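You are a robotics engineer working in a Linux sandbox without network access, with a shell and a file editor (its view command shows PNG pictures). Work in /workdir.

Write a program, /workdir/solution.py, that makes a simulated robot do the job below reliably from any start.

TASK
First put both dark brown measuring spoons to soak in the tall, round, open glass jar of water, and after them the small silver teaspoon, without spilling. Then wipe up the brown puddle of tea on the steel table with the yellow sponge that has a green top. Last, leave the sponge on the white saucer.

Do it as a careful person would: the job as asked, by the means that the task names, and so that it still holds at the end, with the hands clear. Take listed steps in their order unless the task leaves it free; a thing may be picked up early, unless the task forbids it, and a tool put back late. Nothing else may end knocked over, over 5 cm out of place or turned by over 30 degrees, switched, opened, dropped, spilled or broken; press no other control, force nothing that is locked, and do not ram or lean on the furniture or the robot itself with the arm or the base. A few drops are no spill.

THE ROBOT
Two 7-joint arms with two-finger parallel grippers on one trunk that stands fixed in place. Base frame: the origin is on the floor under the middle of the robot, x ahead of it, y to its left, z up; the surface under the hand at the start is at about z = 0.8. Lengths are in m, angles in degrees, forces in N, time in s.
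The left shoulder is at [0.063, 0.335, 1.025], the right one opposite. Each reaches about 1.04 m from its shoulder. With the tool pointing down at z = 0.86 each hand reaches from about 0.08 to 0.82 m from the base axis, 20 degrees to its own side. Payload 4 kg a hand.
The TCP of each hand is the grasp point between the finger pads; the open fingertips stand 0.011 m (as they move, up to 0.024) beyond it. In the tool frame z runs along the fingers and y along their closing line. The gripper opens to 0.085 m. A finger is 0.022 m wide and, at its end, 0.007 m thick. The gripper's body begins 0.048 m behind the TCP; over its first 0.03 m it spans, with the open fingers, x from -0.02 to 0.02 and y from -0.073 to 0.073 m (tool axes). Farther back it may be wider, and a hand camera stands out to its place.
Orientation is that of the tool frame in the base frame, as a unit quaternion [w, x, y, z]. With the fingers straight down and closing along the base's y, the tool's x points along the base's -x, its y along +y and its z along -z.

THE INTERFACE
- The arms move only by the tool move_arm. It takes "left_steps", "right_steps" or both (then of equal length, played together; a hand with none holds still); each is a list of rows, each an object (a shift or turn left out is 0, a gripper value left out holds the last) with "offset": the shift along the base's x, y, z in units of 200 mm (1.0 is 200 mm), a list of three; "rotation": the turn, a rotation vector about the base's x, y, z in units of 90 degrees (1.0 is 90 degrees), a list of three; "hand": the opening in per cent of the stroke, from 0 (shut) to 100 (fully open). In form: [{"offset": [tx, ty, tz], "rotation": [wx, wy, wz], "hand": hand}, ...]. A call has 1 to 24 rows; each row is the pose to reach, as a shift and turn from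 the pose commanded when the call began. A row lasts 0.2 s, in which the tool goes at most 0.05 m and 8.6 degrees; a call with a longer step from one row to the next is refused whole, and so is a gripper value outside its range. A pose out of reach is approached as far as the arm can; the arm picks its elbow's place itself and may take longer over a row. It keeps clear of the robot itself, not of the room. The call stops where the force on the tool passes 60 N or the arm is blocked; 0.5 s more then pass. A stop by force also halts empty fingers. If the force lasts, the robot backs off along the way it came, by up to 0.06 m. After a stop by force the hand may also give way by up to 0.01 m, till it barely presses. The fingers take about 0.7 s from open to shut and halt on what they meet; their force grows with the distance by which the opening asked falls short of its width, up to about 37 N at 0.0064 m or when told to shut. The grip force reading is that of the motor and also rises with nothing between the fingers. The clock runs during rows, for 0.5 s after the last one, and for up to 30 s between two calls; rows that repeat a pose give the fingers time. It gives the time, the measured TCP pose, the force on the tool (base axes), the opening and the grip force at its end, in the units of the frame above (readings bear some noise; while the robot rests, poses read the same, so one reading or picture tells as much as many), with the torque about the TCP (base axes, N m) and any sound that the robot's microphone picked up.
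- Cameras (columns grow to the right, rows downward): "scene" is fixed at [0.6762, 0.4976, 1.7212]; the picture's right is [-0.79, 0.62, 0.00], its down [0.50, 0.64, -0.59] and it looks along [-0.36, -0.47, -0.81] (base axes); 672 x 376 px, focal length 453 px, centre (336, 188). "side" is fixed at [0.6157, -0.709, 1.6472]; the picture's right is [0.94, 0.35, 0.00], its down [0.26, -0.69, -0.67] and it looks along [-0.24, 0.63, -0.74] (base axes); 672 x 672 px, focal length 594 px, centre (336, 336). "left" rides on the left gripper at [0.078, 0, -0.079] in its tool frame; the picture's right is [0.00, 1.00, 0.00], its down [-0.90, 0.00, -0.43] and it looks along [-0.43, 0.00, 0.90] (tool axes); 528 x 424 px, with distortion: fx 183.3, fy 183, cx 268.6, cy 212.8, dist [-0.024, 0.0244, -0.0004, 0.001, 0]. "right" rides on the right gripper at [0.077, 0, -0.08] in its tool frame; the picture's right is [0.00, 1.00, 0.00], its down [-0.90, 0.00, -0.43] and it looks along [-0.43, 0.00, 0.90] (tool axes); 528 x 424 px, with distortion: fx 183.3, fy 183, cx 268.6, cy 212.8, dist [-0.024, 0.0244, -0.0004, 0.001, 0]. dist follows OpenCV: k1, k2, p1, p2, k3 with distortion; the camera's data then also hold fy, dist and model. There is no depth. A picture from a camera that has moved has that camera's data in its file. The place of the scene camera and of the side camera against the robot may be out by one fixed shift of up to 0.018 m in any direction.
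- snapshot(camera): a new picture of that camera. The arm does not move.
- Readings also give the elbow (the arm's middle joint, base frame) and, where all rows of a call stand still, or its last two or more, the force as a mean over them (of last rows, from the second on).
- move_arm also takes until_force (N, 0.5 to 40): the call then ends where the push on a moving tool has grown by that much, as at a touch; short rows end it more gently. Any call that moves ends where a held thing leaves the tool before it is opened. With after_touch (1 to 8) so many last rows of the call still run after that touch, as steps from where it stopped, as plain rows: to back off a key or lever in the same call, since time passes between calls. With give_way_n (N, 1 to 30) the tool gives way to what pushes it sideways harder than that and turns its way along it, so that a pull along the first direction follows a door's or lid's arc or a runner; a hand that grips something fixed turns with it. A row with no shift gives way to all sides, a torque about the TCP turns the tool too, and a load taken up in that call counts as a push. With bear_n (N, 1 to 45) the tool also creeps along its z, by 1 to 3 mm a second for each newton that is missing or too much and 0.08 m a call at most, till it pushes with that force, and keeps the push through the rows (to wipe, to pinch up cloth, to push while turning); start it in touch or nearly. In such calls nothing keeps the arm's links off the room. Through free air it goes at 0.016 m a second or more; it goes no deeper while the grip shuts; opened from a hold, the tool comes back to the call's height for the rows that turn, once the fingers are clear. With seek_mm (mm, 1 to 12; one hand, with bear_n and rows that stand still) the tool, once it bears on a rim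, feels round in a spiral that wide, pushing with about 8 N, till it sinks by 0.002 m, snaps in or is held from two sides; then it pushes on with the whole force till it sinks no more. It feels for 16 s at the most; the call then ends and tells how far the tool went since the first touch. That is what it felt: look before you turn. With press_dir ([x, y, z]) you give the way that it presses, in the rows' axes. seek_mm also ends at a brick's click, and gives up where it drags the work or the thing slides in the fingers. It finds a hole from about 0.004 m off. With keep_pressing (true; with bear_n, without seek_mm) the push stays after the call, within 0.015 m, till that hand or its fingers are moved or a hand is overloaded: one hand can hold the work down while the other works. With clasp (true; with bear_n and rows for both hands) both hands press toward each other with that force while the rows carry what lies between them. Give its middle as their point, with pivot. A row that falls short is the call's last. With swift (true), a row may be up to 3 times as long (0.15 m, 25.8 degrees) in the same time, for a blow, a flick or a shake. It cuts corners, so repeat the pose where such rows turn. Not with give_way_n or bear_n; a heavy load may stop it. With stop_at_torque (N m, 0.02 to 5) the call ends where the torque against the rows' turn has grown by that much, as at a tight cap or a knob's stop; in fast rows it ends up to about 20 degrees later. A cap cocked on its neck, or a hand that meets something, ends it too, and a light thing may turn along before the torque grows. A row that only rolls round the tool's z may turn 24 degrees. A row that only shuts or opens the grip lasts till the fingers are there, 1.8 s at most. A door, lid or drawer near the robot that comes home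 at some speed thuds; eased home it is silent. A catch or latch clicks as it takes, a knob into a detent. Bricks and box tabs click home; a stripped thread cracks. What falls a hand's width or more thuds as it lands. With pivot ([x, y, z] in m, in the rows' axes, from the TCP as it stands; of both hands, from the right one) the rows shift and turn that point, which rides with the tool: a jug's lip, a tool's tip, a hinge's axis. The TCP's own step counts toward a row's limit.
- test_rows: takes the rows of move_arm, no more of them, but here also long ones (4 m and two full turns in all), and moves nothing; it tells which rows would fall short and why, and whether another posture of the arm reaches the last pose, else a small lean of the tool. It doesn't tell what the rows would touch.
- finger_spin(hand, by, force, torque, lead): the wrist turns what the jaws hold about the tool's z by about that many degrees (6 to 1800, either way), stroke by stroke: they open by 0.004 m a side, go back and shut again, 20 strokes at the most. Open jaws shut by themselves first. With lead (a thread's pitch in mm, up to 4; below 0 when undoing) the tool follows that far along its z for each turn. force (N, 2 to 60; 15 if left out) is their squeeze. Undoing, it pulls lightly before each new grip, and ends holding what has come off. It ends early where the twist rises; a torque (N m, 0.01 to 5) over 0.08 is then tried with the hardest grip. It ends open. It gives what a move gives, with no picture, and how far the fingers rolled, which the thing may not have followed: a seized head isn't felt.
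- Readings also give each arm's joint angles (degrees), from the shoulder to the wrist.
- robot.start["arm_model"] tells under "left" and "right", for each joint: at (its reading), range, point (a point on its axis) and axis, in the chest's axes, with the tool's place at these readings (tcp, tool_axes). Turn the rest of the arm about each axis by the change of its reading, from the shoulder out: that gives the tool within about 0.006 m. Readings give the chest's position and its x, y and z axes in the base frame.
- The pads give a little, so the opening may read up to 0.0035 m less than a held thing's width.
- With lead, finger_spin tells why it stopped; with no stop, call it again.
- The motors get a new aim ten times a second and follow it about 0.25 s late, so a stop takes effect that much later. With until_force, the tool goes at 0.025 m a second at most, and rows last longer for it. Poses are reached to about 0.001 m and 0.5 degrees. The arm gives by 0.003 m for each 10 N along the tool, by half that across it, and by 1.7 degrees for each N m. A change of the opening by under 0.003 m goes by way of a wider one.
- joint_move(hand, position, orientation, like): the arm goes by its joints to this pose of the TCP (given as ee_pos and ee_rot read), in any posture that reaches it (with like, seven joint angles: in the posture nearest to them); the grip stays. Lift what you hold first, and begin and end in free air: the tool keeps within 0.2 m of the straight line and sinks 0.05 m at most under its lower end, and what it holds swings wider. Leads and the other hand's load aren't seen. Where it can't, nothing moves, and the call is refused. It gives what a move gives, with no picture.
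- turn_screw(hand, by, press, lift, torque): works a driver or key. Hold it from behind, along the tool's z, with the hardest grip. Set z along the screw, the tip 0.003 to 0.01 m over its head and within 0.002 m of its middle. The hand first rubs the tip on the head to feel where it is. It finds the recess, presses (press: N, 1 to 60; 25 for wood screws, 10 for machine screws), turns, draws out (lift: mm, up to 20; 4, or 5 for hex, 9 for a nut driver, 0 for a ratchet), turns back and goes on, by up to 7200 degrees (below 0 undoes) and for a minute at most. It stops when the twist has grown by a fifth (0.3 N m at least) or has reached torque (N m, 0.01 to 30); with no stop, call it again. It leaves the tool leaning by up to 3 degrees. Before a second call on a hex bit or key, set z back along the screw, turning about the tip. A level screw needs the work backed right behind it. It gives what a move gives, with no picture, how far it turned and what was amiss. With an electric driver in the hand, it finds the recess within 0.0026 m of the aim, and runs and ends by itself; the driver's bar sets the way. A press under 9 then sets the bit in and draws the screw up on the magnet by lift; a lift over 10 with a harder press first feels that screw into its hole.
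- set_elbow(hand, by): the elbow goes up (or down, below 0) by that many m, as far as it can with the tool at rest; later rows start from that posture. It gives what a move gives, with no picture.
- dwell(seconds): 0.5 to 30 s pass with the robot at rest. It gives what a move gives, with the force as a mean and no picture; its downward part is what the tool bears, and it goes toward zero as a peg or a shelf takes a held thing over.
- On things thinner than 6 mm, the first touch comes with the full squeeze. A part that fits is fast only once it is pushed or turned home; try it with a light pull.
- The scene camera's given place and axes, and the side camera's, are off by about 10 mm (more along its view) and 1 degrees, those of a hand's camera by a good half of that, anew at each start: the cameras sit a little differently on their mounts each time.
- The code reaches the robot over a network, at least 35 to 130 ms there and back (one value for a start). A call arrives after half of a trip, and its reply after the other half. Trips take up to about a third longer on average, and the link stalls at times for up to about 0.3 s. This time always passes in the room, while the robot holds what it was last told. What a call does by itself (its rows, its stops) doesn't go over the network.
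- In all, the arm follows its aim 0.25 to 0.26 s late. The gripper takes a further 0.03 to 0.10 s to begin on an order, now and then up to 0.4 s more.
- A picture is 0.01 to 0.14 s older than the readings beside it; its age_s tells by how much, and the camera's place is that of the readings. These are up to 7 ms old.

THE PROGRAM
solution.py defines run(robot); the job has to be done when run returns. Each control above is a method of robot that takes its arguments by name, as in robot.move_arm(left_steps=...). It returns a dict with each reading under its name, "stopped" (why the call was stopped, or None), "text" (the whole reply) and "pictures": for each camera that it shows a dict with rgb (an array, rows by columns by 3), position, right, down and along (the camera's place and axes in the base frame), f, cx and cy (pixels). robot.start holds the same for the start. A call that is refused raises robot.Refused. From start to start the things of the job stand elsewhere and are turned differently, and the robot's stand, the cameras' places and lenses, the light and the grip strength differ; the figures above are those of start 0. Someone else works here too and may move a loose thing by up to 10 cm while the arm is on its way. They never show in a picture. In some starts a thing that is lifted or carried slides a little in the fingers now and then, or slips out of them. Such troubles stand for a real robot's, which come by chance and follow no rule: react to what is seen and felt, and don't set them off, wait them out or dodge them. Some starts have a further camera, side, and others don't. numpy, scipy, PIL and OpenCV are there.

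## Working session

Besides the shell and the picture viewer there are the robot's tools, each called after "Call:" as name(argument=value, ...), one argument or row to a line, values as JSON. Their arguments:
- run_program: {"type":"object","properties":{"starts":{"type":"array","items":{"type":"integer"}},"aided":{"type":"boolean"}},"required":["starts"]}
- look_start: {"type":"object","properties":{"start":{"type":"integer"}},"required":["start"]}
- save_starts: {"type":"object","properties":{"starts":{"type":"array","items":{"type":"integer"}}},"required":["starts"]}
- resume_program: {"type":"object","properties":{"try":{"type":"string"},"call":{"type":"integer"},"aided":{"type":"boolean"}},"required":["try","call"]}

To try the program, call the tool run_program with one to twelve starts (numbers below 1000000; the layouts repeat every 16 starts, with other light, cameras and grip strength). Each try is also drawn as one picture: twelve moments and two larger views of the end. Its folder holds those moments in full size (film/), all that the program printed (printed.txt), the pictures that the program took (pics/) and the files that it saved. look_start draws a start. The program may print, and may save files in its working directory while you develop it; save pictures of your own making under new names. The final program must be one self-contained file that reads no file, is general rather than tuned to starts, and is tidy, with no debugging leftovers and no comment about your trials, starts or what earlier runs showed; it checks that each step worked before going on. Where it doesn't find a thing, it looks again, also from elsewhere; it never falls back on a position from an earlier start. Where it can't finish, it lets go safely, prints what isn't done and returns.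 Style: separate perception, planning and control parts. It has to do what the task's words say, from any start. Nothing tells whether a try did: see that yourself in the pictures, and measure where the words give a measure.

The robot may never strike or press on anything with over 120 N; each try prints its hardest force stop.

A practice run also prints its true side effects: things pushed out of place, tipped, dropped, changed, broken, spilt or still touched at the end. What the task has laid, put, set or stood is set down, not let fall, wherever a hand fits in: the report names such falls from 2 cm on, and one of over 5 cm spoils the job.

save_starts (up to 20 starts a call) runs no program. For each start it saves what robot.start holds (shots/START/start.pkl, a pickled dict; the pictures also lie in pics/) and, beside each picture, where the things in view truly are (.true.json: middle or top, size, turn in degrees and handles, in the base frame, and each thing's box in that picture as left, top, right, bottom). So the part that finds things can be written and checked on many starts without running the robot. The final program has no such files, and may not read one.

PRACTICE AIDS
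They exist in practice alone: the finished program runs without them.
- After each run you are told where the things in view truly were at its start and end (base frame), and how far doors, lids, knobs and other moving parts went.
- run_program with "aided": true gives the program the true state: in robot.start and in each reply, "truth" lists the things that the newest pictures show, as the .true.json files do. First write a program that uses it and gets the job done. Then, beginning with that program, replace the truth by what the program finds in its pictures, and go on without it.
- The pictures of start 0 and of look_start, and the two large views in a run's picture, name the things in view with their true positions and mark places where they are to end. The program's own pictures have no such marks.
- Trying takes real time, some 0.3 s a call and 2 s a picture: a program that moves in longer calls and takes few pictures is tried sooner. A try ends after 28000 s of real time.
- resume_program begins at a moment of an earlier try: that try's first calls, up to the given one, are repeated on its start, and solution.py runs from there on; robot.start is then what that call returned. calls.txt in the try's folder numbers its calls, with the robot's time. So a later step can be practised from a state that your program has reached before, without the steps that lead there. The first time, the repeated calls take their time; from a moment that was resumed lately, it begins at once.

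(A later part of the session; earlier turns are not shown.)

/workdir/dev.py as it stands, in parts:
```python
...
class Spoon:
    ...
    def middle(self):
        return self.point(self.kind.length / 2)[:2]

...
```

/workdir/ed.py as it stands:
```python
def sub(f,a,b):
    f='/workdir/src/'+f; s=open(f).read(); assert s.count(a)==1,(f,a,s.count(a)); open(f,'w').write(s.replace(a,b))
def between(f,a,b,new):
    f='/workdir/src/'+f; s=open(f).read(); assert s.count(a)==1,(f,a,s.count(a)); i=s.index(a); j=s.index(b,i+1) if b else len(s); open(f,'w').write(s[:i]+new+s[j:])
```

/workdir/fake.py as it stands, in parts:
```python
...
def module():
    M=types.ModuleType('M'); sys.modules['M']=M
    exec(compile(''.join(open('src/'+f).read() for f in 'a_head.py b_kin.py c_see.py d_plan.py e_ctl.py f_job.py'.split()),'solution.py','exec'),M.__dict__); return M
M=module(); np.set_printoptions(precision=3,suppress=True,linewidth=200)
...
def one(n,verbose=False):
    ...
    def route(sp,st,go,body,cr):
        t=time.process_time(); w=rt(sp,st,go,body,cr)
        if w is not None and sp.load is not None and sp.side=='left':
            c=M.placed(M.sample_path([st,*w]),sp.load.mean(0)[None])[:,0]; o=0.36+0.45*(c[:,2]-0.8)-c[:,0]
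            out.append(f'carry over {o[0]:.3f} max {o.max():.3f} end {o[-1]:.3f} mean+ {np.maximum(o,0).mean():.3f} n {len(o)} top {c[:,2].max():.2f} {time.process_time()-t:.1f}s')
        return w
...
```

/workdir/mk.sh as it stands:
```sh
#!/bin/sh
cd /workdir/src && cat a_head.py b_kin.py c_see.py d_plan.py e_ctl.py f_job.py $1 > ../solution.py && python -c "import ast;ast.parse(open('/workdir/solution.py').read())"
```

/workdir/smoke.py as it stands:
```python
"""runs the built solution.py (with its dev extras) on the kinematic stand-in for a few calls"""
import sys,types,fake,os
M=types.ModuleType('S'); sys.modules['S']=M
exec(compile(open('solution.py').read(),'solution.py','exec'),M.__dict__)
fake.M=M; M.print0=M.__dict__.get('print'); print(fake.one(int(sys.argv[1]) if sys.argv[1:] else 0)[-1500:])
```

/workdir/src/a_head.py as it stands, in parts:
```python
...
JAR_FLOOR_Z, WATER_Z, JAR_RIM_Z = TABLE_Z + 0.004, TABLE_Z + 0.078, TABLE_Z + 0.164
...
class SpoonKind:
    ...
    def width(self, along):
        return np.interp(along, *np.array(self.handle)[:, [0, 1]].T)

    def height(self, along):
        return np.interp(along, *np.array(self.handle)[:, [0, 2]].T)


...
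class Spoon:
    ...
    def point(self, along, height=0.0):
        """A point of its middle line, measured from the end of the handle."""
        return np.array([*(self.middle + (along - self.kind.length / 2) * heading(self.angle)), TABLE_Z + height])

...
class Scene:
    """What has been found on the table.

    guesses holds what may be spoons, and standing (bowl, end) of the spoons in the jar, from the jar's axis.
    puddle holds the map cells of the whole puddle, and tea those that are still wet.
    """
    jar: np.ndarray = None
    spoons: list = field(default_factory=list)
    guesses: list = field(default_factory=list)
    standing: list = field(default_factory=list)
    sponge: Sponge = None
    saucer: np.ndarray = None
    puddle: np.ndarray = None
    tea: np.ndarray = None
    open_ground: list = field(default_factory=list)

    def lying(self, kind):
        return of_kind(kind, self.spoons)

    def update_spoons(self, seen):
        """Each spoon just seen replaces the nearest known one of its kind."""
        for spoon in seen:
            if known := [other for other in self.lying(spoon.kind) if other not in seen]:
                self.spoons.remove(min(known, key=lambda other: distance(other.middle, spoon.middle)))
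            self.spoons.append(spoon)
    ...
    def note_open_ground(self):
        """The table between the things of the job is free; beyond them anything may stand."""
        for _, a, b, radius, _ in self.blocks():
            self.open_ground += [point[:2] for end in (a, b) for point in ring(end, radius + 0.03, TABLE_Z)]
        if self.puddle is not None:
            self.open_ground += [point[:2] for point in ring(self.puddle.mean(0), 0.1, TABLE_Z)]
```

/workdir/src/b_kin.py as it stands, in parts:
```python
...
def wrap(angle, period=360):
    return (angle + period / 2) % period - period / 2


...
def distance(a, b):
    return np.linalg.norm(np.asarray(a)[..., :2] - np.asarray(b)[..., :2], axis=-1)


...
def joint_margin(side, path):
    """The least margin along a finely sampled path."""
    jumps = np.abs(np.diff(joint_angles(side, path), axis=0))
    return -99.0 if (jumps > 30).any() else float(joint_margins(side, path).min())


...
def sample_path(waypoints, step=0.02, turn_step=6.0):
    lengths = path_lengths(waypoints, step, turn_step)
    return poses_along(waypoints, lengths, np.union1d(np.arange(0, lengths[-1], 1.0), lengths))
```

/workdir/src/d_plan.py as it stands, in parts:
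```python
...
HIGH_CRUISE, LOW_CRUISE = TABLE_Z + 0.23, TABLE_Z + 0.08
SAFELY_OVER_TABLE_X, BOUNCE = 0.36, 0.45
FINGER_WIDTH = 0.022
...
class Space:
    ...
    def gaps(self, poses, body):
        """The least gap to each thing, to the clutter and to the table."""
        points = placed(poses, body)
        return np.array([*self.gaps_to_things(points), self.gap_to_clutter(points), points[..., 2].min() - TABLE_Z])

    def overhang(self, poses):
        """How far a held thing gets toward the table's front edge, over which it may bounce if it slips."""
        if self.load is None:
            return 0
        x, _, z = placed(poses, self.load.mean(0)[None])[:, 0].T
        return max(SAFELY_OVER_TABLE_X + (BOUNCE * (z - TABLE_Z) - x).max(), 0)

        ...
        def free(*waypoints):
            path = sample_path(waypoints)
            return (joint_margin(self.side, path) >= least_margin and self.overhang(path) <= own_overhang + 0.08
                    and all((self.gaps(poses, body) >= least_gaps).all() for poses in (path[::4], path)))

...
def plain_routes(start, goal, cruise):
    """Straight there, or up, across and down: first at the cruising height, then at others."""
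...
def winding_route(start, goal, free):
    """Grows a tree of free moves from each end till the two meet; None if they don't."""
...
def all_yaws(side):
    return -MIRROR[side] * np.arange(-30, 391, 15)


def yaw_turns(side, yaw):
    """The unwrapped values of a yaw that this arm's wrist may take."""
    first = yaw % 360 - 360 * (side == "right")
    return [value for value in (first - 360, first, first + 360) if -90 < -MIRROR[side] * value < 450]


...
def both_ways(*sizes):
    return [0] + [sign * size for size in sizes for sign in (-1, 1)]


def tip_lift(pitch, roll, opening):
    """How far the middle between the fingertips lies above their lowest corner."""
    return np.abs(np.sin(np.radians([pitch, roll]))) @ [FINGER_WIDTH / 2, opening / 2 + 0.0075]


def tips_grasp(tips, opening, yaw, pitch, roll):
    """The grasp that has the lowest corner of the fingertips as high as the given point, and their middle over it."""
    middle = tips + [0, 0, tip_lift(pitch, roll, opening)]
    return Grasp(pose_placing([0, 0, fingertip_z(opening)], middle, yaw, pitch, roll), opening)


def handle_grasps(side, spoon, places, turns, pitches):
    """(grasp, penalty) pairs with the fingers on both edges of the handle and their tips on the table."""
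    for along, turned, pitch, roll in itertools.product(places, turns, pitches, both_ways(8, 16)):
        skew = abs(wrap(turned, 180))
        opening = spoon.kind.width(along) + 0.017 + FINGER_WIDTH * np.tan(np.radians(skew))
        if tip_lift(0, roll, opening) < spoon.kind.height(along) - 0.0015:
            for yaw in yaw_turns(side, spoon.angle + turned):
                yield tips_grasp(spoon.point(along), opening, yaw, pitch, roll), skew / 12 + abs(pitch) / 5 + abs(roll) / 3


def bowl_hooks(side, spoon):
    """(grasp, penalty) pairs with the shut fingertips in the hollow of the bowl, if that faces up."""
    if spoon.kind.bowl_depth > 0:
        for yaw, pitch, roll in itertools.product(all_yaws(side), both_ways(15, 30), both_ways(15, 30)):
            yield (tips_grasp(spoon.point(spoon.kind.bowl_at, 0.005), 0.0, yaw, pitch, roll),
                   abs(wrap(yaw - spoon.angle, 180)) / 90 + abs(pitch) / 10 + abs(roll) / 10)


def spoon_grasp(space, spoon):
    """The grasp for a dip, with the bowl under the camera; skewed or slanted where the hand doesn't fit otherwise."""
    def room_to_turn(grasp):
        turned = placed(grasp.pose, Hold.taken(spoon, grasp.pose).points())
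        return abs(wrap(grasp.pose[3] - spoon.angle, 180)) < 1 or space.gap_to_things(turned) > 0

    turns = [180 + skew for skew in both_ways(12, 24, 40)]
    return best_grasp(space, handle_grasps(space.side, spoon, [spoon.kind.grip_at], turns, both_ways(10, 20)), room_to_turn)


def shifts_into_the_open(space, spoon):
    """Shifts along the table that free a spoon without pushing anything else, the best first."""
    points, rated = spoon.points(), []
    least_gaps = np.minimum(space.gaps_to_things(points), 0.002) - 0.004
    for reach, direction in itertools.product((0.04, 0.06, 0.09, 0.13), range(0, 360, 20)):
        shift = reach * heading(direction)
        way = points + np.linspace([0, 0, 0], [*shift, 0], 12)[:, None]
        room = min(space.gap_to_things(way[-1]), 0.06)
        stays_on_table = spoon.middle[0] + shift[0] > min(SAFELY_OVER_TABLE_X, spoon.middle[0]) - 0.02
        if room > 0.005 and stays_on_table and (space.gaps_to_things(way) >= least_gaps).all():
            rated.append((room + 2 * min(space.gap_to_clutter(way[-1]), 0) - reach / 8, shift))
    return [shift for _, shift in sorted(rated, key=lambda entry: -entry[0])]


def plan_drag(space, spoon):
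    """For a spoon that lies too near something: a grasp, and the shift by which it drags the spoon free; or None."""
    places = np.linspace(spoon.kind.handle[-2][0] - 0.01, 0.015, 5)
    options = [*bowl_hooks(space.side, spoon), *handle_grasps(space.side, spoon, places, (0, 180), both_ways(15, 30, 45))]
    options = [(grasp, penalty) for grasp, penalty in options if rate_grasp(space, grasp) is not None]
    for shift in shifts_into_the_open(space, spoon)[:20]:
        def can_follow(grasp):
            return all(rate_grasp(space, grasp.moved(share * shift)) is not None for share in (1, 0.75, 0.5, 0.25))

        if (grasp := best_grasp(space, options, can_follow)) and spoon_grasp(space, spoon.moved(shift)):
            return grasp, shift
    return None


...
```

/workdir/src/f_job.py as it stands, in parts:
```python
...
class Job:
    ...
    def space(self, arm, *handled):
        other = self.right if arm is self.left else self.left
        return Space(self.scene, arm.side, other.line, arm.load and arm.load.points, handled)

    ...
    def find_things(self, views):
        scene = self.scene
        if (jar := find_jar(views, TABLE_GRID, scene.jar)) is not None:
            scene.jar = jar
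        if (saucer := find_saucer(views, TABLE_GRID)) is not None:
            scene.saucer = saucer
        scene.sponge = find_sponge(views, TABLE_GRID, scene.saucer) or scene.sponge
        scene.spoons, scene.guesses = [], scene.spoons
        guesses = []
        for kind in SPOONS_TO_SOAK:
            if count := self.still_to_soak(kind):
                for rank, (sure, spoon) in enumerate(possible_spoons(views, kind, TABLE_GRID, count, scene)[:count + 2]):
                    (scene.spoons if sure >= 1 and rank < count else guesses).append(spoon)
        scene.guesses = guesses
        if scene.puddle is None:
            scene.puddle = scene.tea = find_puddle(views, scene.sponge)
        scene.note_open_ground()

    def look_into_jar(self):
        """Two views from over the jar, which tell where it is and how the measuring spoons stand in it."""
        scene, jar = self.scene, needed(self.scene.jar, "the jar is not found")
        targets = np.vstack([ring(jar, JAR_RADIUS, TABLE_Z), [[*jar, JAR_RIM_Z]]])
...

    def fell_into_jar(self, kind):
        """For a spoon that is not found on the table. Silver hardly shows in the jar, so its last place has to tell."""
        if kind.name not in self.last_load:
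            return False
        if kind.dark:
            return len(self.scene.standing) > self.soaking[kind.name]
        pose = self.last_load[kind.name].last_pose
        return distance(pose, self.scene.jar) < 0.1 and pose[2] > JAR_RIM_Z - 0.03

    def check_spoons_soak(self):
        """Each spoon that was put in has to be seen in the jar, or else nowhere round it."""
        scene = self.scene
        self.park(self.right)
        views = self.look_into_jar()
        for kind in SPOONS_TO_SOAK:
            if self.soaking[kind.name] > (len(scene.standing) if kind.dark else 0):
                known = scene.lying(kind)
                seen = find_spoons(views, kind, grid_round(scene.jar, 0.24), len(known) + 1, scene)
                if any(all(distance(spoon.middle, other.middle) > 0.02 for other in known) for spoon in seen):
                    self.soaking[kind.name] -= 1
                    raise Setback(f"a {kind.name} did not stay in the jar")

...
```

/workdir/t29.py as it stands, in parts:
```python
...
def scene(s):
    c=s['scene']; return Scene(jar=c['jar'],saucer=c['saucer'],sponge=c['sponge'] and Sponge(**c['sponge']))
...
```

```bash
cd /workdir && timeout 280 python fake.py | grep "==\|carry" > /tmp/carry_old.txt; cp -r src src_bak7 && cat > /tmp/e4.py <<'EOF'
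import sys; sys.path.insert(0,'/workdir')
from ed import *
sub('a_head.py','''    puddle holds the map cells of the whole puddle, and tea those that are still wet.
''','''    puddle holds the map cells of the whole puddle, and tea those that are still wet.
    front_x is where the table's front edge is taken to be: just before the nearest of the things as they first lay.
''')
sub('a_head.py','''    open_ground: list = field(default_factory=list)
''','''    open_ground: list = field(default_factory=list)
    front_x: float = 0.0
''')
sub('f_job.py','''        scene.note_open_ground()

    def look_into_jar''','''        scene.note_open_ground()
        if scene.open_ground and not self.last_load:
            scene.front_x = min(x for x, _ in scene.open_ground)

    def look_into_jar''')
sub('d_plan.py','SAFELY_OVER_TABLE_X, BOUNCE = 0.36, 0.45','EDGE_MARGIN, BOUNCE = 0.075, 0.45')
sub('d_plan.py','return max(SAFELY_OVER_TABLE_X + (BOUNCE','return max(self.scene.front_x + EDGE_MARGIN + (BOUNCE')
sub('d_plan.py','''        stays_on_table = spoon.middle[0] + shift[0] > min(SAFELY_OVER_TABLE_X, spoon.middle[0]) - 0.02
        if room > 0.005 and stays_on_table and''','''        stays_on_table = way[-1, :, 0].min() > space.scene.front_x
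        if room > 0.005 and stays_on_table and''')
between('d_plan.py','def handle_grasps(','def bowl_hooks','''def handle_grasps(space, spoon, places, turns, pitches):
    """(grasp, penalty) pairs with the fingers on both edges of the handle and their tips on the table."""
    over_table = [along for along in places if spoon.point(along)[0] > space.scene.front_x]
    for along, turned, pitch, roll in itertools.product(over_table, turns, pitches, both_ways(8, 16)):
        skew = abs(wrap(turned, 180))
        opening = spoon.kind.width(along) + 0.017 + FINGER_WIDTH * np.tan(np.radians(skew))
        if tip_lift(pitch if skew else 0, roll, opening) < spoon.kind.height(along) - 0.0015:
            for yaw in yaw_turns(space.side, spoon.angle + turned):
                yield tips_grasp(spoon.point(along), opening, yaw, pitch, roll), skew / 12 + abs(pitch) / 5 + abs(roll) / 3


''')
sub('d_plan.py','def bowl_hooks(side, spoon):','def bowl_hooks(space, spoon):')
sub('d_plan.py','itertools.product(all_yaws(side), both_ways(15, 30)','itertools.product(all_yaws(space.side), both_ways(15, 30)')
sub('d_plan.py','handle_grasps(space.side, spoon, [spoon','handle_grasps(space, spoon, [spoon')
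sub('d_plan.py','[*bowl_hooks(space.side, spoon), *handle_grasps(space.side, spoon,','[*bowl_hooks(space, spoon), *handle_grasps(space, spoon,')
between('f_job.py','    def fell_into_jar(self, kind):','    def check_spoons_soak','''    def fell_into_jar(self, kind):
        """For a spoon that is not found on the table: it was last held over the jar and, unless silver, shows in it."""
        if kind.name not in self.last_load:
            return False
        pose = self.last_load[kind.name].last_pose
        lost_over_jar = distance(pose, self.scene.jar) < 0.8 * kind.length and pose[2] > JAR_RIM_Z - 0.03
        return lost_over_jar and (not kind.dark or len(self.scene.standing) > self.soaking[kind.name])

''')
EOF
python /tmp/e4.py; grep -n SAFELY src/*.py; sed -i 's/o=0.36+0.45/o=sc.lying(M.MEASURING_SPOON)[0].middle[0]-0.06+0.45/' fake.py; timeout 280 python fake.py > /tmp/f.txt; grep -v "carry\|dip \|wind" /tmp/f.txt | cut -c1-150 | tr '\n' ' '; echo; grep "==\|carry" /tmp/f.txt | paste - /tmp/carry_old.txt | cut -c1-170
```

```text
== 0 t 236 cpu 3   The job is done. == 1 t 235 cpu 4   The job is done. == 2 t 249 cpu 3   The job is done. == 3 t 239 cpu 3   The job is done. == 4 t 228 cpu 3   The job is done. == 5 t 240 cpu 3   odd teaspoon skew 12 [0. 0.]   The job is done. == 6 t 244 cpu 3   The job is done. == 7 t 239 cpu 3   The job is done. == 8 t 243 cpu 3   The job is done. == 9 t 240 cpu 3   The job is done. == 10 t 226 cpu 3   The job is done. == 11 t 234 cpu 3   The job is done. == 12 t 230 cpu 3   The job is done. == 13 t 236 cpu 3   The job is done. == 14 t 235 cpu 3   The job is done. == 15 t 243 cpu 3   odd teaspoon skew 12 [0. 0.]   The job is done. 
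== 0 t 236 cpu 3	== 0 t 234 cpu 3
  carry over -0.054 max -0.054 end -0.237 mean+ 0.000 n 42 top 1.09 0.1s	  carry over -0.006 max -0.006 end -0.189 mean+ 0.000 n 42 top 1.09 0.1s
  carry over -0.051 max -0.015 end -0.238 mean+ 0.000 n 53 top 1.12 0.1s	  carry over -0.003 max -0.000 end -0.190 mean+ 0.000 n 46 top 1.12 0.1s
  carry over 0.009 max 0.009 end -0.244 mean+ 0.000 n 39 top 1.07 0.0s	  carry over 0.057 max 0.057 end -0.196 mean+ 0.013 n 39 top 1.07 0.0s
== 1 t 235 cpu 4	== 1 t 236 cpu 4
  carry over -0.054 max -0.020 end -0.059 mean+ 0.000 n 36 top 1.09 0.1s	  carry over -0.007 max -0.005 end -0.012 mean+ 0.000 n 40 top 1.12 0.1s
  carry over -0.051 max 0.031 end -0.055 mean+ 0.006 n 26 top 1.09 0.3s	  carry over -0.004 max 0.078 end -0.008 mean+ 0.032 n 26 top 1.09 0.2s
  carry over -0.044 max 0.002 end -0.053 mean+ 0.000 n 39 top 1.07 0.0s	  carry over 0.003 max 0.009 end -0.006 mean+ 0.001 n 38 top 1.07 0.0s
== 2 t 249 cpu 3	== 2 t 249 cpu 3
  carry over -0.054 max -0.015 end -0.227 mean+ 0.000 n 52 top 1.09 0.1s	  carry over -0.056 max -0.017 end -0.229 mean+ 0.000 n 52 top 1.09 0.1s
  carry over -0.051 max 0.012 end -0.235 mean+ 0.001 n 57 top 1.12 0.1s	  carry over -0.053 max 0.010 end -0.237 mean+ 0.001 n 57 top 1.12 0.1s
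  carry over -0.029 max 0.001 end -0.234 mean+ 0.000 n 73 top 1.11 0.1s	  carry over -0.031 max -0.001 end -0.236 mean+ 0.000 n 73 top 1.11 0.1s
== 3 t 239 cpu 3	== 3 t 239 cpu 3
  carry over -0.054 max 0.001 end -0.199 mean+ 0.000 n 51 top 1.12 0.1s	  carry over -0.056 max -0.001 end -0.201 mean+ 0.000 n 51 top 1.12 0.1s
  carry over -0.051 max 0.008 end -0.197 mean+ 0.000 n 53 top 1.12 0.1s	  carry over -0.053 max 0.006 end -0.199 mean+ 0.000 n 53 top 1.12 0.1s
  carry over -0.069 max -0.016 end -0.199 mean+ 0.000 n 73 top 1.11 0.1s	  carry over -0.071 max -0.018 end -0.201 mean+ 0.000 n 73 top 1.11 0.1s
== 4 t 228 cpu 3	== 4 t 228 cpu 3
  carry over -0.054 max 0.033 end -0.057 mean+ 0.004 n 45 top 1.09 0.1s	  carry over -0.107 max -0.020 end -0.110 mean+ 0.000 n 45 top 1.09 0.1s
  carry over -0.051 max 0.035 end -0.053 mean+ 0.008 n 27 top 1.09 0.2s	  carry over -0.104 max -0.018 end -0.106 mean+ 0.000 n 27 top 1.09 0.3s
  carry over 0.000 max 0.019 end -0.051 mean+ 0.006 n 57 top 1.11 0.1s	  carry over -0.053 max -0.034 end -0.104 mean+ 0.000 n 57 top 1.11 0.1s
== 5 t 240 cpu 3	== 5 t 240 cpu 3
  carry over -0.054 max 0.005 end -0.048 mean+ 0.000 n 41 top 1.12 0.1s	  carry over -0.057 max 0.002 end -0.051 mean+ 0.000 n 41 top 1.12 0.1s
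  carry over -0.051 max 0.010 end -0.045 mean+ 0.001 n 43 top 1.12 0.1s	  carry over -0.054 max 0.007 end -0.048 mean+ 0.000 n 43 top 1.12 0.1s
  carry over 0.026 max 0.104 end -0.044 mean+ 0.046 n 83 top 1.11 0.2s	  carry over 0.023 max 0.101 end -0.047 mean+ 0.043 n 83 top 1.11 0.2s
== 6 t 244 cpu 3	== 6 t 243 cpu 3
  carry over -0.054 max -0.036 end -0.178 mean+ 0.000 n 45 top 1.12 0.1s	  carry over -0.007 max -0.007 end -0.131 mean+ 0.000 n 51 top 1.12 0.1s
  carry over -0.051 max 0.035 end -0.175 mean+ 0.004 n 55 top 1.12 0.1s	  carry over -0.004 max -0.004 end -0.128 mean+ 0.000 n 50 top 1.12 0.1s
  carry over 0.024 max 0.024 end -0.174 mean+ 0.001 n 65 top 1.11 0.1s	  carry over 0.071 max 0.071 end -0.127 mean+ 0.010 n 65 top 1.11 0.1s
== 7 t 239 cpu 3	== 7 t 239 cpu 3
  carry over -0.054 max -0.054 end -0.254 mean+ 0.000 n 47 top 1.09 0.0s	  carry over -0.107 max -0.107 end -0.307 mean+ 0.000 n 47 top 1.09 0.1s
  carry over -0.051 max 0.065 end -0.261 mean+ 0.027 n 54 top 1.12 0.1s	  carry over -0.104 max 0.012 end -0.314 mean+ 0.001 n 54 top 1.12 0.1s
  carry over -0.009 max -0.009 end -0.262 mean+ 0.000 n 36 top 1.07 0.0s	  carry over -0.062 max -0.062 end -0.315 mean+ 0.000 n 36 top 1.07 0.0s
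== 8 t 243 cpu 3	== 8 t 243 cpu 3
  carry over -0.054 max -0.054 end -0.240 mean+ 0.000 n 51 top 1.12 0.1s	  carry over -0.057 max -0.057 end -0.243 mean+ 0.000 n 51 top 1.12 0.1s
  carry over -0.051 max 0.003 end -0.250 mean+ 0.000 n 57 top 1.12 0.1s	  carry over -0.054 max 0.000 end -0.253 mean+ 0.000 n 57 top 1.12 0.1s
  carry over 0.015 max 0.015 end -0.249 mean+ 0.002 n 38 top 1.07 0.0s	  carry over 0.012 max 0.012 end -0.252 mean+ 0.001 n 38 top 1.07 0.0s
== 9 t 240 cpu 3	== 9 t 240 cpu 3
  carry over -0.054 max -0.031 end -0.160 mean+ 0.000 n 50 top 1.12 0.1s	  carry over -0.057 max -0.034 end -0.163 mean+ 0.000 n 50 top 1.12 0.1s
  carry over -0.051 max -0.024 end -0.159 mean+ 0.000 n 49 top 1.12 0.1s	  carry over -0.054 max -0.027 end -0.162 mean+ 0.000 n 49 top 1.12 0.1s
  carry over 0.029 max 0.029 end -0.157 mean+ 0.010 n 34 top 1.07 0.0s	  carry over 0.026 max 0.026 end -0.160 mean+ 0.009 n 34 top 1.07 0.0s
== 10 t 226 cpu 3	== 10 t 226 cpu 3
  carry over -0.054 max -0.007 end -0.088 mean+ 0.000 n 41 top 1.12 0.1s	  carry over -0.057 max -0.010 end -0.091 mean+ 0.000 n 41 top 1.12 0.1s
  carry over -0.051 max -0.034 end -0.085 mean+ 0.000 n 35 top 1.09 0.2s	  carry over -0.054 max -0.037 end -0.088 mean+ 0.000 n 35 top 1.09 0.2s
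  carry over -0.044 max -0.012 end -0.082 mean+ 0.000 n 37 top 1.07 0.0s	  carry over -0.047 max -0.015 end -0.085 mean+ 0.000 n 37 top 1.07 0.0s
== 11 t 234 cpu 3	== 11 t 234 cpu 3
  carry over -0.054 max -0.010 end -0.180 mean+ 0.000 n 49 top 1.09 0.1s	  carry over -0.057 max -0.013 end -0.183 mean+ 0.000 n 49 top 1.09 0.1s
  carry over -0.051 max -0.030 end -0.178 mean+ 0.000 n 46 top 1.12 0.1s	  carry over -0.054 max -0.033 end -0.181 mean+ 0.000 n 46 top 1.12 0.1s
  carry over -0.027 max 0.008 end -0.180 mean+ 0.001 n 54 top 1.11 0.1s	  carry over -0.030 max 0.005 end -0.183 mean+ 0.000 n 54 top 1.11 0.1s
== 12 t 230 cpu 3	== 12 t 230 cpu 3
  carry over -0.054 max -0.012 end -0.135 mean+ 0.000 n 45 top 1.09 0.1s	  carry over -0.057 max -0.015 end -0.138 mean+ 0.000 n 45 top 1.09 0.1s
  carry over -0.051 max -0.038 end -0.131 mean+ 0.000 n 27 top 1.09 0.2s	  carry over -0.054 max -0.041 end -0.134 mean+ 0.000 n 27 top 1.09 0.3s
  carry over -0.065 max 0.005 end -0.129 mean+ 0.000 n 45 top 1.07 0.0s	  carry over -0.068 max 0.002 end -0.132 mean+ 0.000 n 45 top 1.07 0.0s
== 13 t 236 cpu 3	== 13 t 238 cpu 3
  carry over -0.054 max 0.000 end -0.182 mean+ 0.000 n 50 top 1.09 0.0s	  carry over -0.107 max -0.053 end -0.235 mean+ 0.000 n 50 top 1.09 0.1s
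  carry over -0.051 max -0.033 end -0.187 mean+ 0.000 n 48 top 1.12 0.1s	  carry over -0.104 max -0.025 end -0.240 mean+ 0.000 n 55 top 1.12 0.1s
  carry over -0.021 max 0.012 end -0.186 mean+ 0.001 n 53 top 1.11 0.1s	  carry over -0.074 max -0.041 end -0.239 mean+ 0.000 n 53 top 1.11 0.1s
== 14 t 235 cpu 3	== 14 t 235 cpu 3
  carry over -0.054 max -0.054 end -0.234 mean+ 0.000 n 47 top 1.09 0.1s	  carry over -0.057 max -0.057 end -0.237 mean+ 0.000 n 47 top 1.09 0.1s
  carry over -0.051 max -0.011 end -0.230 mean+ 0.000 n 53 top 1.12 0.1s	  carry over -0.054 max -0.014 end -0.233 mean+ 0.000 n 53 top 1.12 0.1s
  carry over -0.030 max -0.010 end -0.232 mean+ 0.000 n 57 top 1.11 0.1s	  carry over -0.033 max -0.013 end -0.235 mean+ 0.000 n 57 top 1.11 0.1s
== 15 t 243 cpu 3	== 15 t 244 cpu 3
  carry over -0.054 max 0.017 end -0.233 mean+ 0.001 n 34 top 1.09 0.0s	  carry over -0.056 max -0.056 end -0.235 mean+ 0.000 n 42 top 1.09 0.1s
  carry over -0.051 max -0.010 end -0.229 mean+ 0.000 n 53 top 1.12 0.1s	  carry over -0.053 max -0.012 end -0.231 mean+ 0.000 n 53 top 1.12 0.1s
  carry over 0.037 max 0.053 end -0.231 mean+ 0.013 n 80 top 1.11 0.1s	  carry over 0.035 max 0.051 end -0.233 mean+ 0.013 n 80 top 1.11 0.1s
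```

```bash
cd /workdir && cat > /tmp/e5.py <<'EOF'
import sys; sys.path.insert(0,'/workdir')
from ed import *
between('d_plan.py','        def free(*waypoints):','def plain_routes','''        def free(*waypoints, leeway):
            path = sample_path(waypoints)
            return (joint_margin(self.side, path) >= least_margin and self.overhang(path) <= own_overhang + leeway
                    and all((self.gaps(poses, body) >= least_gaps).all() for poses in (path[::4], path)))

        def risk(waypoints):
            return round((self.overhang(sample_path([start, *waypoints])) - own_overhang) / 0.02)

        def routes():
            plain = sorted(plain_routes(start, goal, cruise), key=risk)
            for leeway in (0,) if self.load is None else (0.04, 0.09):
                yield from (waypoints for waypoints in plain if free(start, *waypoints, leeway=leeway))
                yield winding_route(start, goal, functools.partial(free, leeway=leeway))

        return next(filter(None, routes()), None)


''')
EOF
python /tmp/e5.py; timeout 280 python fake.py > /tmp/g.txt; diff <(cut -c1-60 /tmp/f.txt | grep -v "dip \|== ") <(cut -c1-60 /tmp/g.txt| grep -v "dip \|== "); grep -A8 "== 5 \|== 7 " /tmp/g.txt | grep "wind\|carry" | cut -c1-330; grep -c "job is done" /tmp/g.txt
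```

```text
29c29,30
<   carry over 0.026 max 0.104 end -0.044 mean+ 0.046 n 83 top
---
>   wind [ 0.39   0.278  0.873 20.    -0.    -0.   ] [[0.4, 0.
>   carry over 0.026 max 0.026 end -0.044 mean+ 0.010 n 58 top
37c38,39
<   carry over -0.051 max 0.065 end -0.261 mean+ 0.027 n 54 to
---
>   wind [  0.399   0.078   0.872 180.      0.      0.   ] [[0
>   carry over -0.051 max -0.051 end -0.261 mean+ 0.000 n 31 t
  carry over -0.054 max 0.005 end -0.048 mean+ 0.000 n 41 top 1.12 0.1s
  carry over -0.051 max 0.010 end -0.045 mean+ 0.001 n 43 top 1.12 0.1s
  wind [ 0.39   0.278  0.873 20.    -0.    -0.   ] [[0.4, 0.12, 1.0, 210.51, 43.64, -0.0], [0.45, 0.09, 1.05, 242.35, 56.07, -0.0], [0.57, 0.19, 1.13, 301.4, 70.52, -0.0], [0.52, 0.27, 1.1, 310.0, 91.53, 0.0]] 0.1s
  carry over 0.026 max 0.026 end -0.044 mean+ 0.010 n 58 top 1.09 0.3s
  carry over -0.054 max -0.054 end -0.254 mean+ 0.000 n 47 top 1.09 0.0s
  wind [  0.806   0.2     1.06  330.     75.877   0.   ] [[0.64, 0.32, 1.06, 275.71, -2.65, 0.0], [0.73, 0.24, 1.08, 180.0, -12.0, 0.0]] 0.0s
  wind [  0.399   0.078   0.872 180.      0.      0.   ] [[0.71, 0.22, 1.19, 292.51, 82.26, 0.0], [0.8, 0.18, 1.18, 310.0, 87.88, 0.0]] 0.1s
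  carry over -0.051 max -0.051 end -0.261 mean+ 0.000 n 31 top 1.09 0.2s
  wind [  0.799   0.176   1.068 310.     87.877   0.   ] [[0.66, 0.12, 1.08, 278.68, 17.29, 0.0], [0.66, 0.16, 1.07, 250.22, -10.82, 0.0], [0.78, 0.28, 1.06, 135.0, -25.0, 0.0]] 0.1s
16
```

```bash
cd /workdir && cat > /tmp/e6.py <<'EOF'
import sys; sys.path.insert(0,'/workdir')
from ed import *
between('d_plan.py','        def free(*waypoints, leeway):','def plain_routes','''        def free(*waypoints):
            path = sample_path(waypoints)
            return (joint_margin(self.side, path) >= least_margin and self.overhang(path) <= own_overhang + 0.08
                    and all((self.gaps(poses, body) >= least_gaps).all() for poses in (path[::4], path)))

        def risk(waypoints):
            return round((self.overhang(sample_path([start, *waypoints])) - own_overhang) / 0.02)

        plain = sorted(plain_routes(start, goal, cruise), key=risk)
        return next((waypoints for waypoints in plain if free(start, *waypoints)), None) or winding_route(start, goal, free)


''')
EOF
python /tmp/e6.py; timeout 400 python fake2.py 100 200 | tail -15 | cut -c1-220; ./mk.sh x_spy.py; timeout 100 python smoke.py 5 | tail -3 | cut -c1-200
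```

```text
  wind [  0.723   0.4     1.067 320.     87.877   0.   ] [[0.59, 0.53, 1.06, 272.42, 0.2, 0.0], [0.66, 0.48, 1.08, 180.0, -12.0, 0.0]] 0.0s
  dip [  0.701   0.403   0.988 350.     91.525   0.   ] bz 0.927 0.5s
  carry over -0.137 max -0.083 end -0.236 mean+ 0.000 n 51 top 1.11 0.1s
  The job is done.
== 199 t 240 cpu 3
  dip [  0.731   0.265   0.98  300.     75.877   0.   ] bz 0.838 0.4s
  carry over -0.054 max -0.020 end -0.235 mean+ 0.000 n 51 top 1.12 0.1s
  wind [  0.731   0.265   1.06  300.     75.877   0.   ] [[0.62, 0.3, 1.08, 279.33, 18.68, 0.0], [0.68, 0.3, 1.08, 180.0, -12.0, 0.0]] 0.0s
  dip [  0.721   0.243   0.988 300.     87.877   0.   ] bz 0.842 0.4s
  carry over -0.051 max -0.013 end -0.233 mean+ 0.000 n 53 top 1.12 0.1s
  wind [  0.721   0.243   1.068 300.     87.877  -0.   ] [[0.68, 0.32, 1.07, 287.38, 22.47, -0.0], [0.69, 0.34, 1.07, 219.97, -10.38, -0.0], [0.67, 0.32, 1.08, 180.0, -12.0, 0.0]] 0.0s
  dip [  0.709   0.256   0.99  300.     91.525   0.   ] bz 0.929 0.5s
  carry over -0.150 max -0.127 end -0.235 mean+ 0.000 n 34 top 1.07 0.0s
  wind [  0.709   0.256   1.07  300.     91.525   0.   ] [[0.67, 0.32, 1.07, 287.69, 24.06, 0.0], [0.7, 0.32, 1.07, 219.96, -10.23, 0.0], [0.68, 0.3, 1.08, 180.0, -12.0, 0.0]] 0.0s
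  The job is done.
  carry over 0.026 max 0.104 end -0.044 mean+ 0.046 n 83 top 1.11 0.2s
  The job is done.
  t 240.29999999999995
```

```bash
cd /workdir && cat mk.sh && wc -l src/*.py && ls runs | tail -10
```

```text
#!/bin/sh
cd /workdir/src && cat a_head.py b_kin.py c_see.py d_plan.py e_ctl.py f_job.py $1 > ../solution.py && python -c "import ast;ast.parse(open('/workdir/solution.py').read())"
   234 src/a_head.py
   147 src/b_kin.py
   555 src/c_see.py
   478 src/d_plan.py
   139 src/e_ctl.py
   410 src/f_job.py
   113 src/x_aided.py
    34 src/x_collect.py
    30 src/x_drag.py
    17 src/x_drop.py
    23 src/x_elbow.py
    29 src/x_grip.py
    12 src/x_resume.py
    36 src/x_slant.py
    71 src/x_spy.py
  2328 total
024_start59
024_start60
024_start65
025_start0
026_start55
026_start58
026_start60
026_start61
026_start62
026_start65
```

```bash
cd /workdir && cat src/a_head.py src/b_kin.py
```

```text
"""Soak three spoons in the jar, wipe up the tea, leave the sponge on the saucer.

Parts: the things, geometry and kinematics, perception, planning, control, the job.
Lengths are in metres and angles in degrees, all in the robot's base frame.
"""
import contextlib
import copy
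import functools
import itertools
from dataclasses import dataclass, field, replace

import cv2
import numpy as np
from scipy import fft, ndimage, optimize
from scipy.spatial import ConvexHull
from scipy.spatial.transform import Rotation

# ======================================================================================
# The things
# ======================================================================================

TABLE_Z = 0.80
JAR_RADIUS, JAR_INNER_RADIUS = 0.05, 0.047
JAR_FLOOR_Z, WATER_Z, JAR_RIM_Z = TABLE_Z + 0.004, TABLE_Z + 0.078, TABLE_Z + 0.164
HANDLES_TOP_Z = TABLE_Z + 0.2
SPONGE_LENGTH, SPONGE_WIDTH, SPONGE_HEIGHT = 0.095, 0.064, 0.03
SAUCER_RADIUS, SAUCER_HEIGHT, SAUCER_BED_Z = 0.075, 0.02, TABLE_Z + 0.01
THINNEST_HANDLE, THICKEST_HANDLE = 0.001, 0.0045


@dataclass(frozen=True)
class SpoonKind:
    """The shape of a lying spoon; handle lists (distance from the end, width, height) along the handle."""
    name: str
    length: float
    handle: tuple
    bowl_length: float
    bowl_width: float
    bowl_height: float
    bowl_depth: float
    grip_at: float
    dark: bool

    @property
    def bowl_at(self):
        return self.length - self.bowl_length / 2

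    def width(self, along):
        return np.interp(along, *np.array(self.handle)[:, [0, 1]].T)

    def height(self, along):
        return np.interp(along, *np.array(self.handle)[:, [0, 2]].T)


MEASURING_SPOON = SpoonKind(
    "measuring spoon", 0.19, ((0, 0.02, 0.002), (0.046, 0.0175, 0.0066), (0.054, 0.0087, 0.0075),
                              (0.136, 0.0087, 0.016), (0.152, 0.015, 0.018)),
    bowl_length=0.04, bowl_width=0.04, bowl_height=0.0195, bowl_depth=0.0195, grip_at=0.024, dark=True)
TEASPOON = SpoonKind(
    "teaspoon", 0.14, ((0, 0.009, 0.001), (0.04, 0.008, 0.0035), (0.07, 0.006, 0.0093),
                       (0.083, 0.0055, 0.0118), (0.094, 0.005, 0.0105)),
    bowl_length=0.045, bowl_width=0.028, bowl_height=0.0103, bowl_depth=0.0103, grip_at=0.056, dark=False)
FACE_DOWN_SPOON = replace(MEASURING_SPOON, handle=tuple((*row[:2], 0.002) for row in MEASURING_SPOON.handle),
                          bowl_height=0.003, bowl_depth=-0.0195)
WAYS_TO_LIE = {MEASURING_SPOON: (MEASURING_SPOON, FACE_DOWN_SPOON), TEASPOON: (TEASPOON,)}


@dataclass(eq=False)
class Spoon:
    """A spoon on the table: its middle and the direction of its bowl."""
    kind: SpoonKind
    middle: np.ndarray
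    angle: float

    @property
    def place(self):
        return np.array([*self.middle, self.angle])

    def point(self, along, height=0.0):
        """A point of its middle line, measured from the end of the handle."""
        return np.array([*(self.middle + (along - self.kind.length / 2) * heading(self.angle)), TABLE_Z + height])

    def lies_like(self, other):
        """True if both take up much the same place, as no two spoons can."""
        return (other is not None and abs(wrap(self.angle - other.angle, 180)) < 12
                and segment_distance(self.middle, other.end[:2], other.bowl[:2]) < 0.01)

    def moved(self, shift):
        return Spoon(self.kind, self.middle + shift, self.angle)

    def turned(self, by, about):
        return Spoon(self.kind, about + turn(2, by)[:2, :2] @ (self.middle - about), self.angle + by)

    def points(self):
        """Points on its skin."""
        kind = self.kind
        handle = [(along, side * kind.width(along) / 2, kind.height(along))
                  for along in np.arange(0, kind.length - kind.bowl_length, 0.014) for side in (-1, 1)]
        bowl = [(kind.bowl_at + size * x * kind.bowl_length / 2, size * y * kind.bowl_width / 2,
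                 kind.bowl_height - depth * kind.bowl_depth)
                for size, depth, step in ((1, 0, 30), (0.75, 0.66, 60), (0, 1, 360))
                for x, y in heading(np.arange(0, 360, step))]
        return np.array(handle + bowl) @ turn(2, self.angle).T + self.point(0)

    @property
    def end(self):
        return self.point(0, self.kind.height(0))

    @property
    def bowl(self):
        return self.point(self.kind.bowl_at, self.kind.bowl_height)


def of_kind(kind, spoons):
    return [spoon for spoon in spoons if spoon.kind.name == kind.name]


@dataclass
class Hold:
    """A spoon in the fingers; axes and origin take a spoon that lies along x at (0, 0) to the tool frame."""
    kind: SpoonKind
    axes: np.ndarray
    origin: np.ndarray

    @classmethod
    def taken(cls, spoon, pose):
        """The pads turn the handle into line as they shut."""
        to_tool = tool_axes(pose).T
        spoon = spoon.turned(wrap(pose[3] - spoon.angle, 180), about=(pose[:3] + PINCH @ to_tool)[:2])
        return cls(spoon.kind, to_tool @ turn(2, spoon.angle), to_tool @ ([*spoon.middle, 0] - pose[:3]))

    def slipped(self, pivot, dx, dz=0.0, twist=0.0, dy=0.0):
        turned = turn(1, pivot) @ turn(2, twist)
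        return Hold(self.kind, turned @ self.axes, turned @ (self.origin - PINCH) + PINCH + [dx, dy, dz])

    def rolled(self, sign):
        """The same spoon with its handle rolled over, so that it lies flat between the pads."""
        kind = self.kind
        grip = Spoon(kind, np.zeros(2), 0).point(kind.grip_at, kind.height(kind.grip_at))
        slope = bearing([0.02, kind.height(kind.grip_at + 0.01) - kind.height(kind.grip_at - 0.01)])
        axes = self.axes @ turn(0, 90 * sign) @ turn(1, slope)
        return Hold(kind, axes, self.in_tool(grip) - axes @ grip)

    @property
    def on_its_side(self):
        return abs(self.axes[1, 2]) > 0.7

    def in_tool(self, points):
        return points @ self.axes.T + self.origin

    @property
    def end(self):
        return self.in_tool(Spoon(self.kind, np.zeros(2), 0).end)

    @property
    def bowl(self):
        return self.in_tool(Spoon(self.kind, np.zeros(2), 0).bowl)

    @property
    def angle(self):
        """From the fingers' direction toward the camera's side."""
        x, _, z = self.bowl - self.end
        return np.degrees(np.arctan2(x, z))

    def points(self):
        return self.in_tool(Spoon(self.kind, np.zeros(2), 0).points())


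@dataclass
class Sponge:
    middle: np.ndarray
    angle: float
    bottom_z: float

    @property
    def raised(self):
        return self.bottom_z > TABLE_Z

    @property
    def place(self):
        return np.array([*self.middle, self.angle])


@dataclass
class Scene:
    """What has been found on the table.

    guesses holds what may be spoons, and standing (bowl, end) of the spoons in the jar, from the jar's axis.
    puddle holds the map cells of the whole puddle, and tea those that are still wet.
    front_x is where the table's front edge is taken to be: just before the nearest of the things as they first lay.
    """
    jar: np.ndarray = None
    spoons: list = field(default_factory=list)
    guesses: list = field(default_factory=list)
    standing: list = field(default_factory=list)
    sponge: Sponge = None
    saucer: np.ndarray = None
    puddle: np.ndarray = None
    tea: np.ndarray = None
    open_ground: list = field(default_factory=list)
    front_x: float = 0.0

    def lying(self, kind):
        return of_kind(kind, self.spoons)

    def update_spoons(self, seen):
        """Each spoon just seen replaces the nearest known one of its kind."""
        for spoon in seen:
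            if known := [other for other in self.lying(spoon.kind) if other not in seen]:
                self.spoons.remove(min(known, key=lambda other: distance(other.middle, spoon.middle)))
            self.spoons.append(spoon)
        self.note_open_ground()

    def blocks(self):
        """Each thing with its outline as a rounded segment, and the height of its top."""
        if self.jar is not None:
            yield self.jar, self.jar, self.jar, JAR_RADIUS + 0.005, HANDLES_TOP_Z
        if self.saucer is not None:
            yield self.saucer, self.saucer, self.saucer, SAUCER_RADIUS, TABLE_Z + SAUCER_HEIGHT
        if self.sponge is not None:
            half = 0.025 * heading(self.sponge.angle)
            yield self.sponge, self.sponge.middle - half, self.sponge.middle + half, 0.035, self.sponge.bottom_z + SPONGE_HEIGHT
        for spoon in self.spoons:
            top = TABLE_Z + abs(spoon.kind.bowl_depth) + 0.005
            yield spoon, spoon.end[:2], spoon.bowl[:2], spoon.kind.width(0) / 2, top
            yield spoon, spoon.bowl[:2], spoon.bowl[:2], spoon.kind.bowl_width / 2, top

    def note_open_ground(self):
        """The table between the things of the job is free; beyond them anything may stand."""
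        for _, a, b, radius, _ in self.blocks():
            self.open_ground += [point[:2] for end in (a, b) for point in ring(end, radius + 0.03, TABLE_Z)]
        if self.puddle is not None:
            self.open_ground += [point[:2] for point in ring(self.puddle.mean(0), 0.1, TABLE_Z)]


# ======================================================================================
# Geometry and kinematics
#
# A pose is [x, y, z, yaw, pitch, roll]. With all angles zero the fingers point down and
# the hand camera is on the robot's side. A positive pitch swings the fingers toward the
# yaw's direction, so that the camera comes to lie underneath. The yaw is not wrapped.
# ======================================================================================

MIRROR = {"left": -1, "right": 1}
UPPER_ARM, FOREARM, WRIST_TO_TCP = 0.4208, 0.3143, 0.3095
JOINT_LOW = np.array([-150, -110, -1, 14, -158, 20, -158])
JOINT_HIGH = np.array([150, 110, 1, 140, 158, 113, 158])
CAMERA_IN_TOOL = np.array([0.077, 0.0, -0.08])
PINCH = np.array([0.0, 0.0, 0.021])
FULL_OPENING = 0.085


def turn(axis, angle):
    """Rotation matrices about a base axis (0, 1, 2), for any array of angles."""
    angle = np.radians(angle)
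    i, j = (axis + 1) % 3, (axis + 2) % 3
    matrix = np.zeros(np.shape(angle) + (3, 3))
    matrix[..., axis, axis] = 1
    matrix[..., i, i] = matrix[..., j, j] = np.cos(angle)
    matrix[..., j, i] = np.sin(angle)
    matrix[..., i, j] = -np.sin(angle)
    return matrix


def tool_axes(pose):
    pose = np.asarray(pose, float)
    return turn(2, pose[..., 3]) @ turn(0, pose[..., 5]) @ turn(1, 180 - pose[..., 4])


def heading(angle):
    angle = np.radians(angle)
    return np.stack([np.cos(angle), np.sin(angle)], -1)


def bearing(vector):
    vector = np.asarray(vector)
    return np.degrees(np.arctan2(vector[..., 1], vector[..., 0]))


def wrap(angle, period=360):
    return (angle + period / 2) % period - period / 2


def best_of(rated):
    """The best of (rating, thing) pairs, or None if there are none."""
    return max(rated, key=lambda entry: entry[0], default=(0, None))[1]


def ring(middle, radius, z):
    return np.array([[*(middle[:2] + radius * heading(angle)), z] for angle in range(0, 360, 30)])


def distance(a, b):
    return np.linalg.norm(np.asarray(a)[..., :2] - np.asarray(b)[..., :2], axis=-1)


def segment_distance(points, a, b):
    along = np.clip((points - a) @ (b - a) / max((b - a) @ (b - a), 1e-12), 0, 1)
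    return np.linalg.norm(points - a - along[..., None] * (b - a), axis=-1)


def placed(poses, points):
    """Points fixed to the tool, at each of the poses."""
    poses = np.atleast_2d(poses)
    return points @ np.swapaxes(tool_axes(poses), 1, 2) + poses[:, None, :3]


def pose_placing(point_in_tool, point, yaw, pitch=0.0, roll=0.0):
    """The pose that brings a point fixed to the tool to a point in the room."""
    pose = np.array([0, 0, 0, yaw, pitch, roll], float)
    pose[:3] = np.asarray(point) - tool_axes(pose) @ point_in_tool
    return pose


def shifted(pose, dx=0.0, dy=0.0, dz=0.0):
    return pose + np.array([dx, dy, dz, 0, 0, 0])


def at_height(pose, z):
    return shifted(pose, dz=z - pose[2])


def shoulder(side):
    return np.array([0.06, -0.33 * MIRROR[side], 1.0247])


def joint_angles(side, poses):
    """Inverse kinematics with the elbow straight up; NaN where a pose is out of reach."""
    poses = np.atleast_2d(poses)
    axes = tool_axes(poses)
    wrist = poses[:, :3] - WRIST_TO_TCP * axes[:, :, 2] - shoulder(side)
    reach = np.linalg.norm(wrist, axis=1)
    with np.errstate(invalid="ignore"):
        elbow = 180 - np.degrees(np.arccos((UPPER_ARM**2 + FOREARM**2 - reach**2) / (2 * UPPER_ARM * FOREARM)))
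        lift = np.degrees(np.arccos(wrist[:, 2] / reach)
                          - np.arccos((UPPER_ARM**2 + reach**2 - FOREARM**2) / (2 * UPPER_ARM * reach)))
    swing = bearing(wrist)
    rest = np.swapaxes(turn(2, swing) @ turn(1, lift + elbow), 1, 2) @ axes @ turn(2, 180)
    first = np.degrees(np.arctan2(rest[:, 1, 2], rest[:, 0, 2]))
    bend = np.degrees(np.arccos(np.clip(rest[:, 2, 2], -1, 1)))
    last = np.degrees(np.arctan2(rest[:, 2, 1], -rest[:, 2, 0]))
    sign = MIRROR[side]
    return np.stack([sign * swing, lift, 0 * lift, elbow, -sign * first, bend, -sign * last], 1)


def joint_margins(side, poses):
    """Degrees left to the nearest joint limit at each pose; far below zero where the arm can't get there."""
    poses = np.atleast_2d(poses)
    angles = joint_angles(side, poses)
    margins = np.delete(np.minimum(angles - JOINT_LOW, JOINT_HIGH - angles), 2, axis=1).min(1)
    same_turn = np.abs(poses[:, 3] - rough_yaw(side, angles[:, 0], angles[:, 6])) < 180
    return np.where(same_turn, margins, -99.0)


def rough_yaw(side, first_joint, last_joint):
    """Tells which whole turn an unwrapped yaw is in."""
    return MIRROR[side] * (first_joint + last_joint - 180)


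def joint_margin(side, path):
    """The least margin along a finely sampled path."""
    jumps = np.abs(np.diff(joint_angles(side, path), axis=0))
    return -99.0 if (jumps > 30).any() else float(joint_margins(side, path).min())


def path_lengths(waypoints, step, turn_step):
    """Running length of a path, counted in steps of the given size."""
    change = np.diff(waypoints, axis=0)
    size = np.maximum(np.linalg.norm(change[:, :3], axis=1) / step,
                      np.linalg.norm(change[:, 3:], axis=1) / turn_step)
    return np.concatenate([[0], np.cumsum(size + 1e-9)])


def poses_along(waypoints, lengths, at):
    return np.stack([np.interp(at, lengths, column) for column in np.asarray(waypoints).T], 1)


def sample_path(waypoints, step=0.02, turn_step=6.0):
    lengths = path_lengths(waypoints, step, turn_step)
    return poses_along(waypoints, lengths, np.union1d(np.arange(0, lengths[-1], 1.0), lengths))
```

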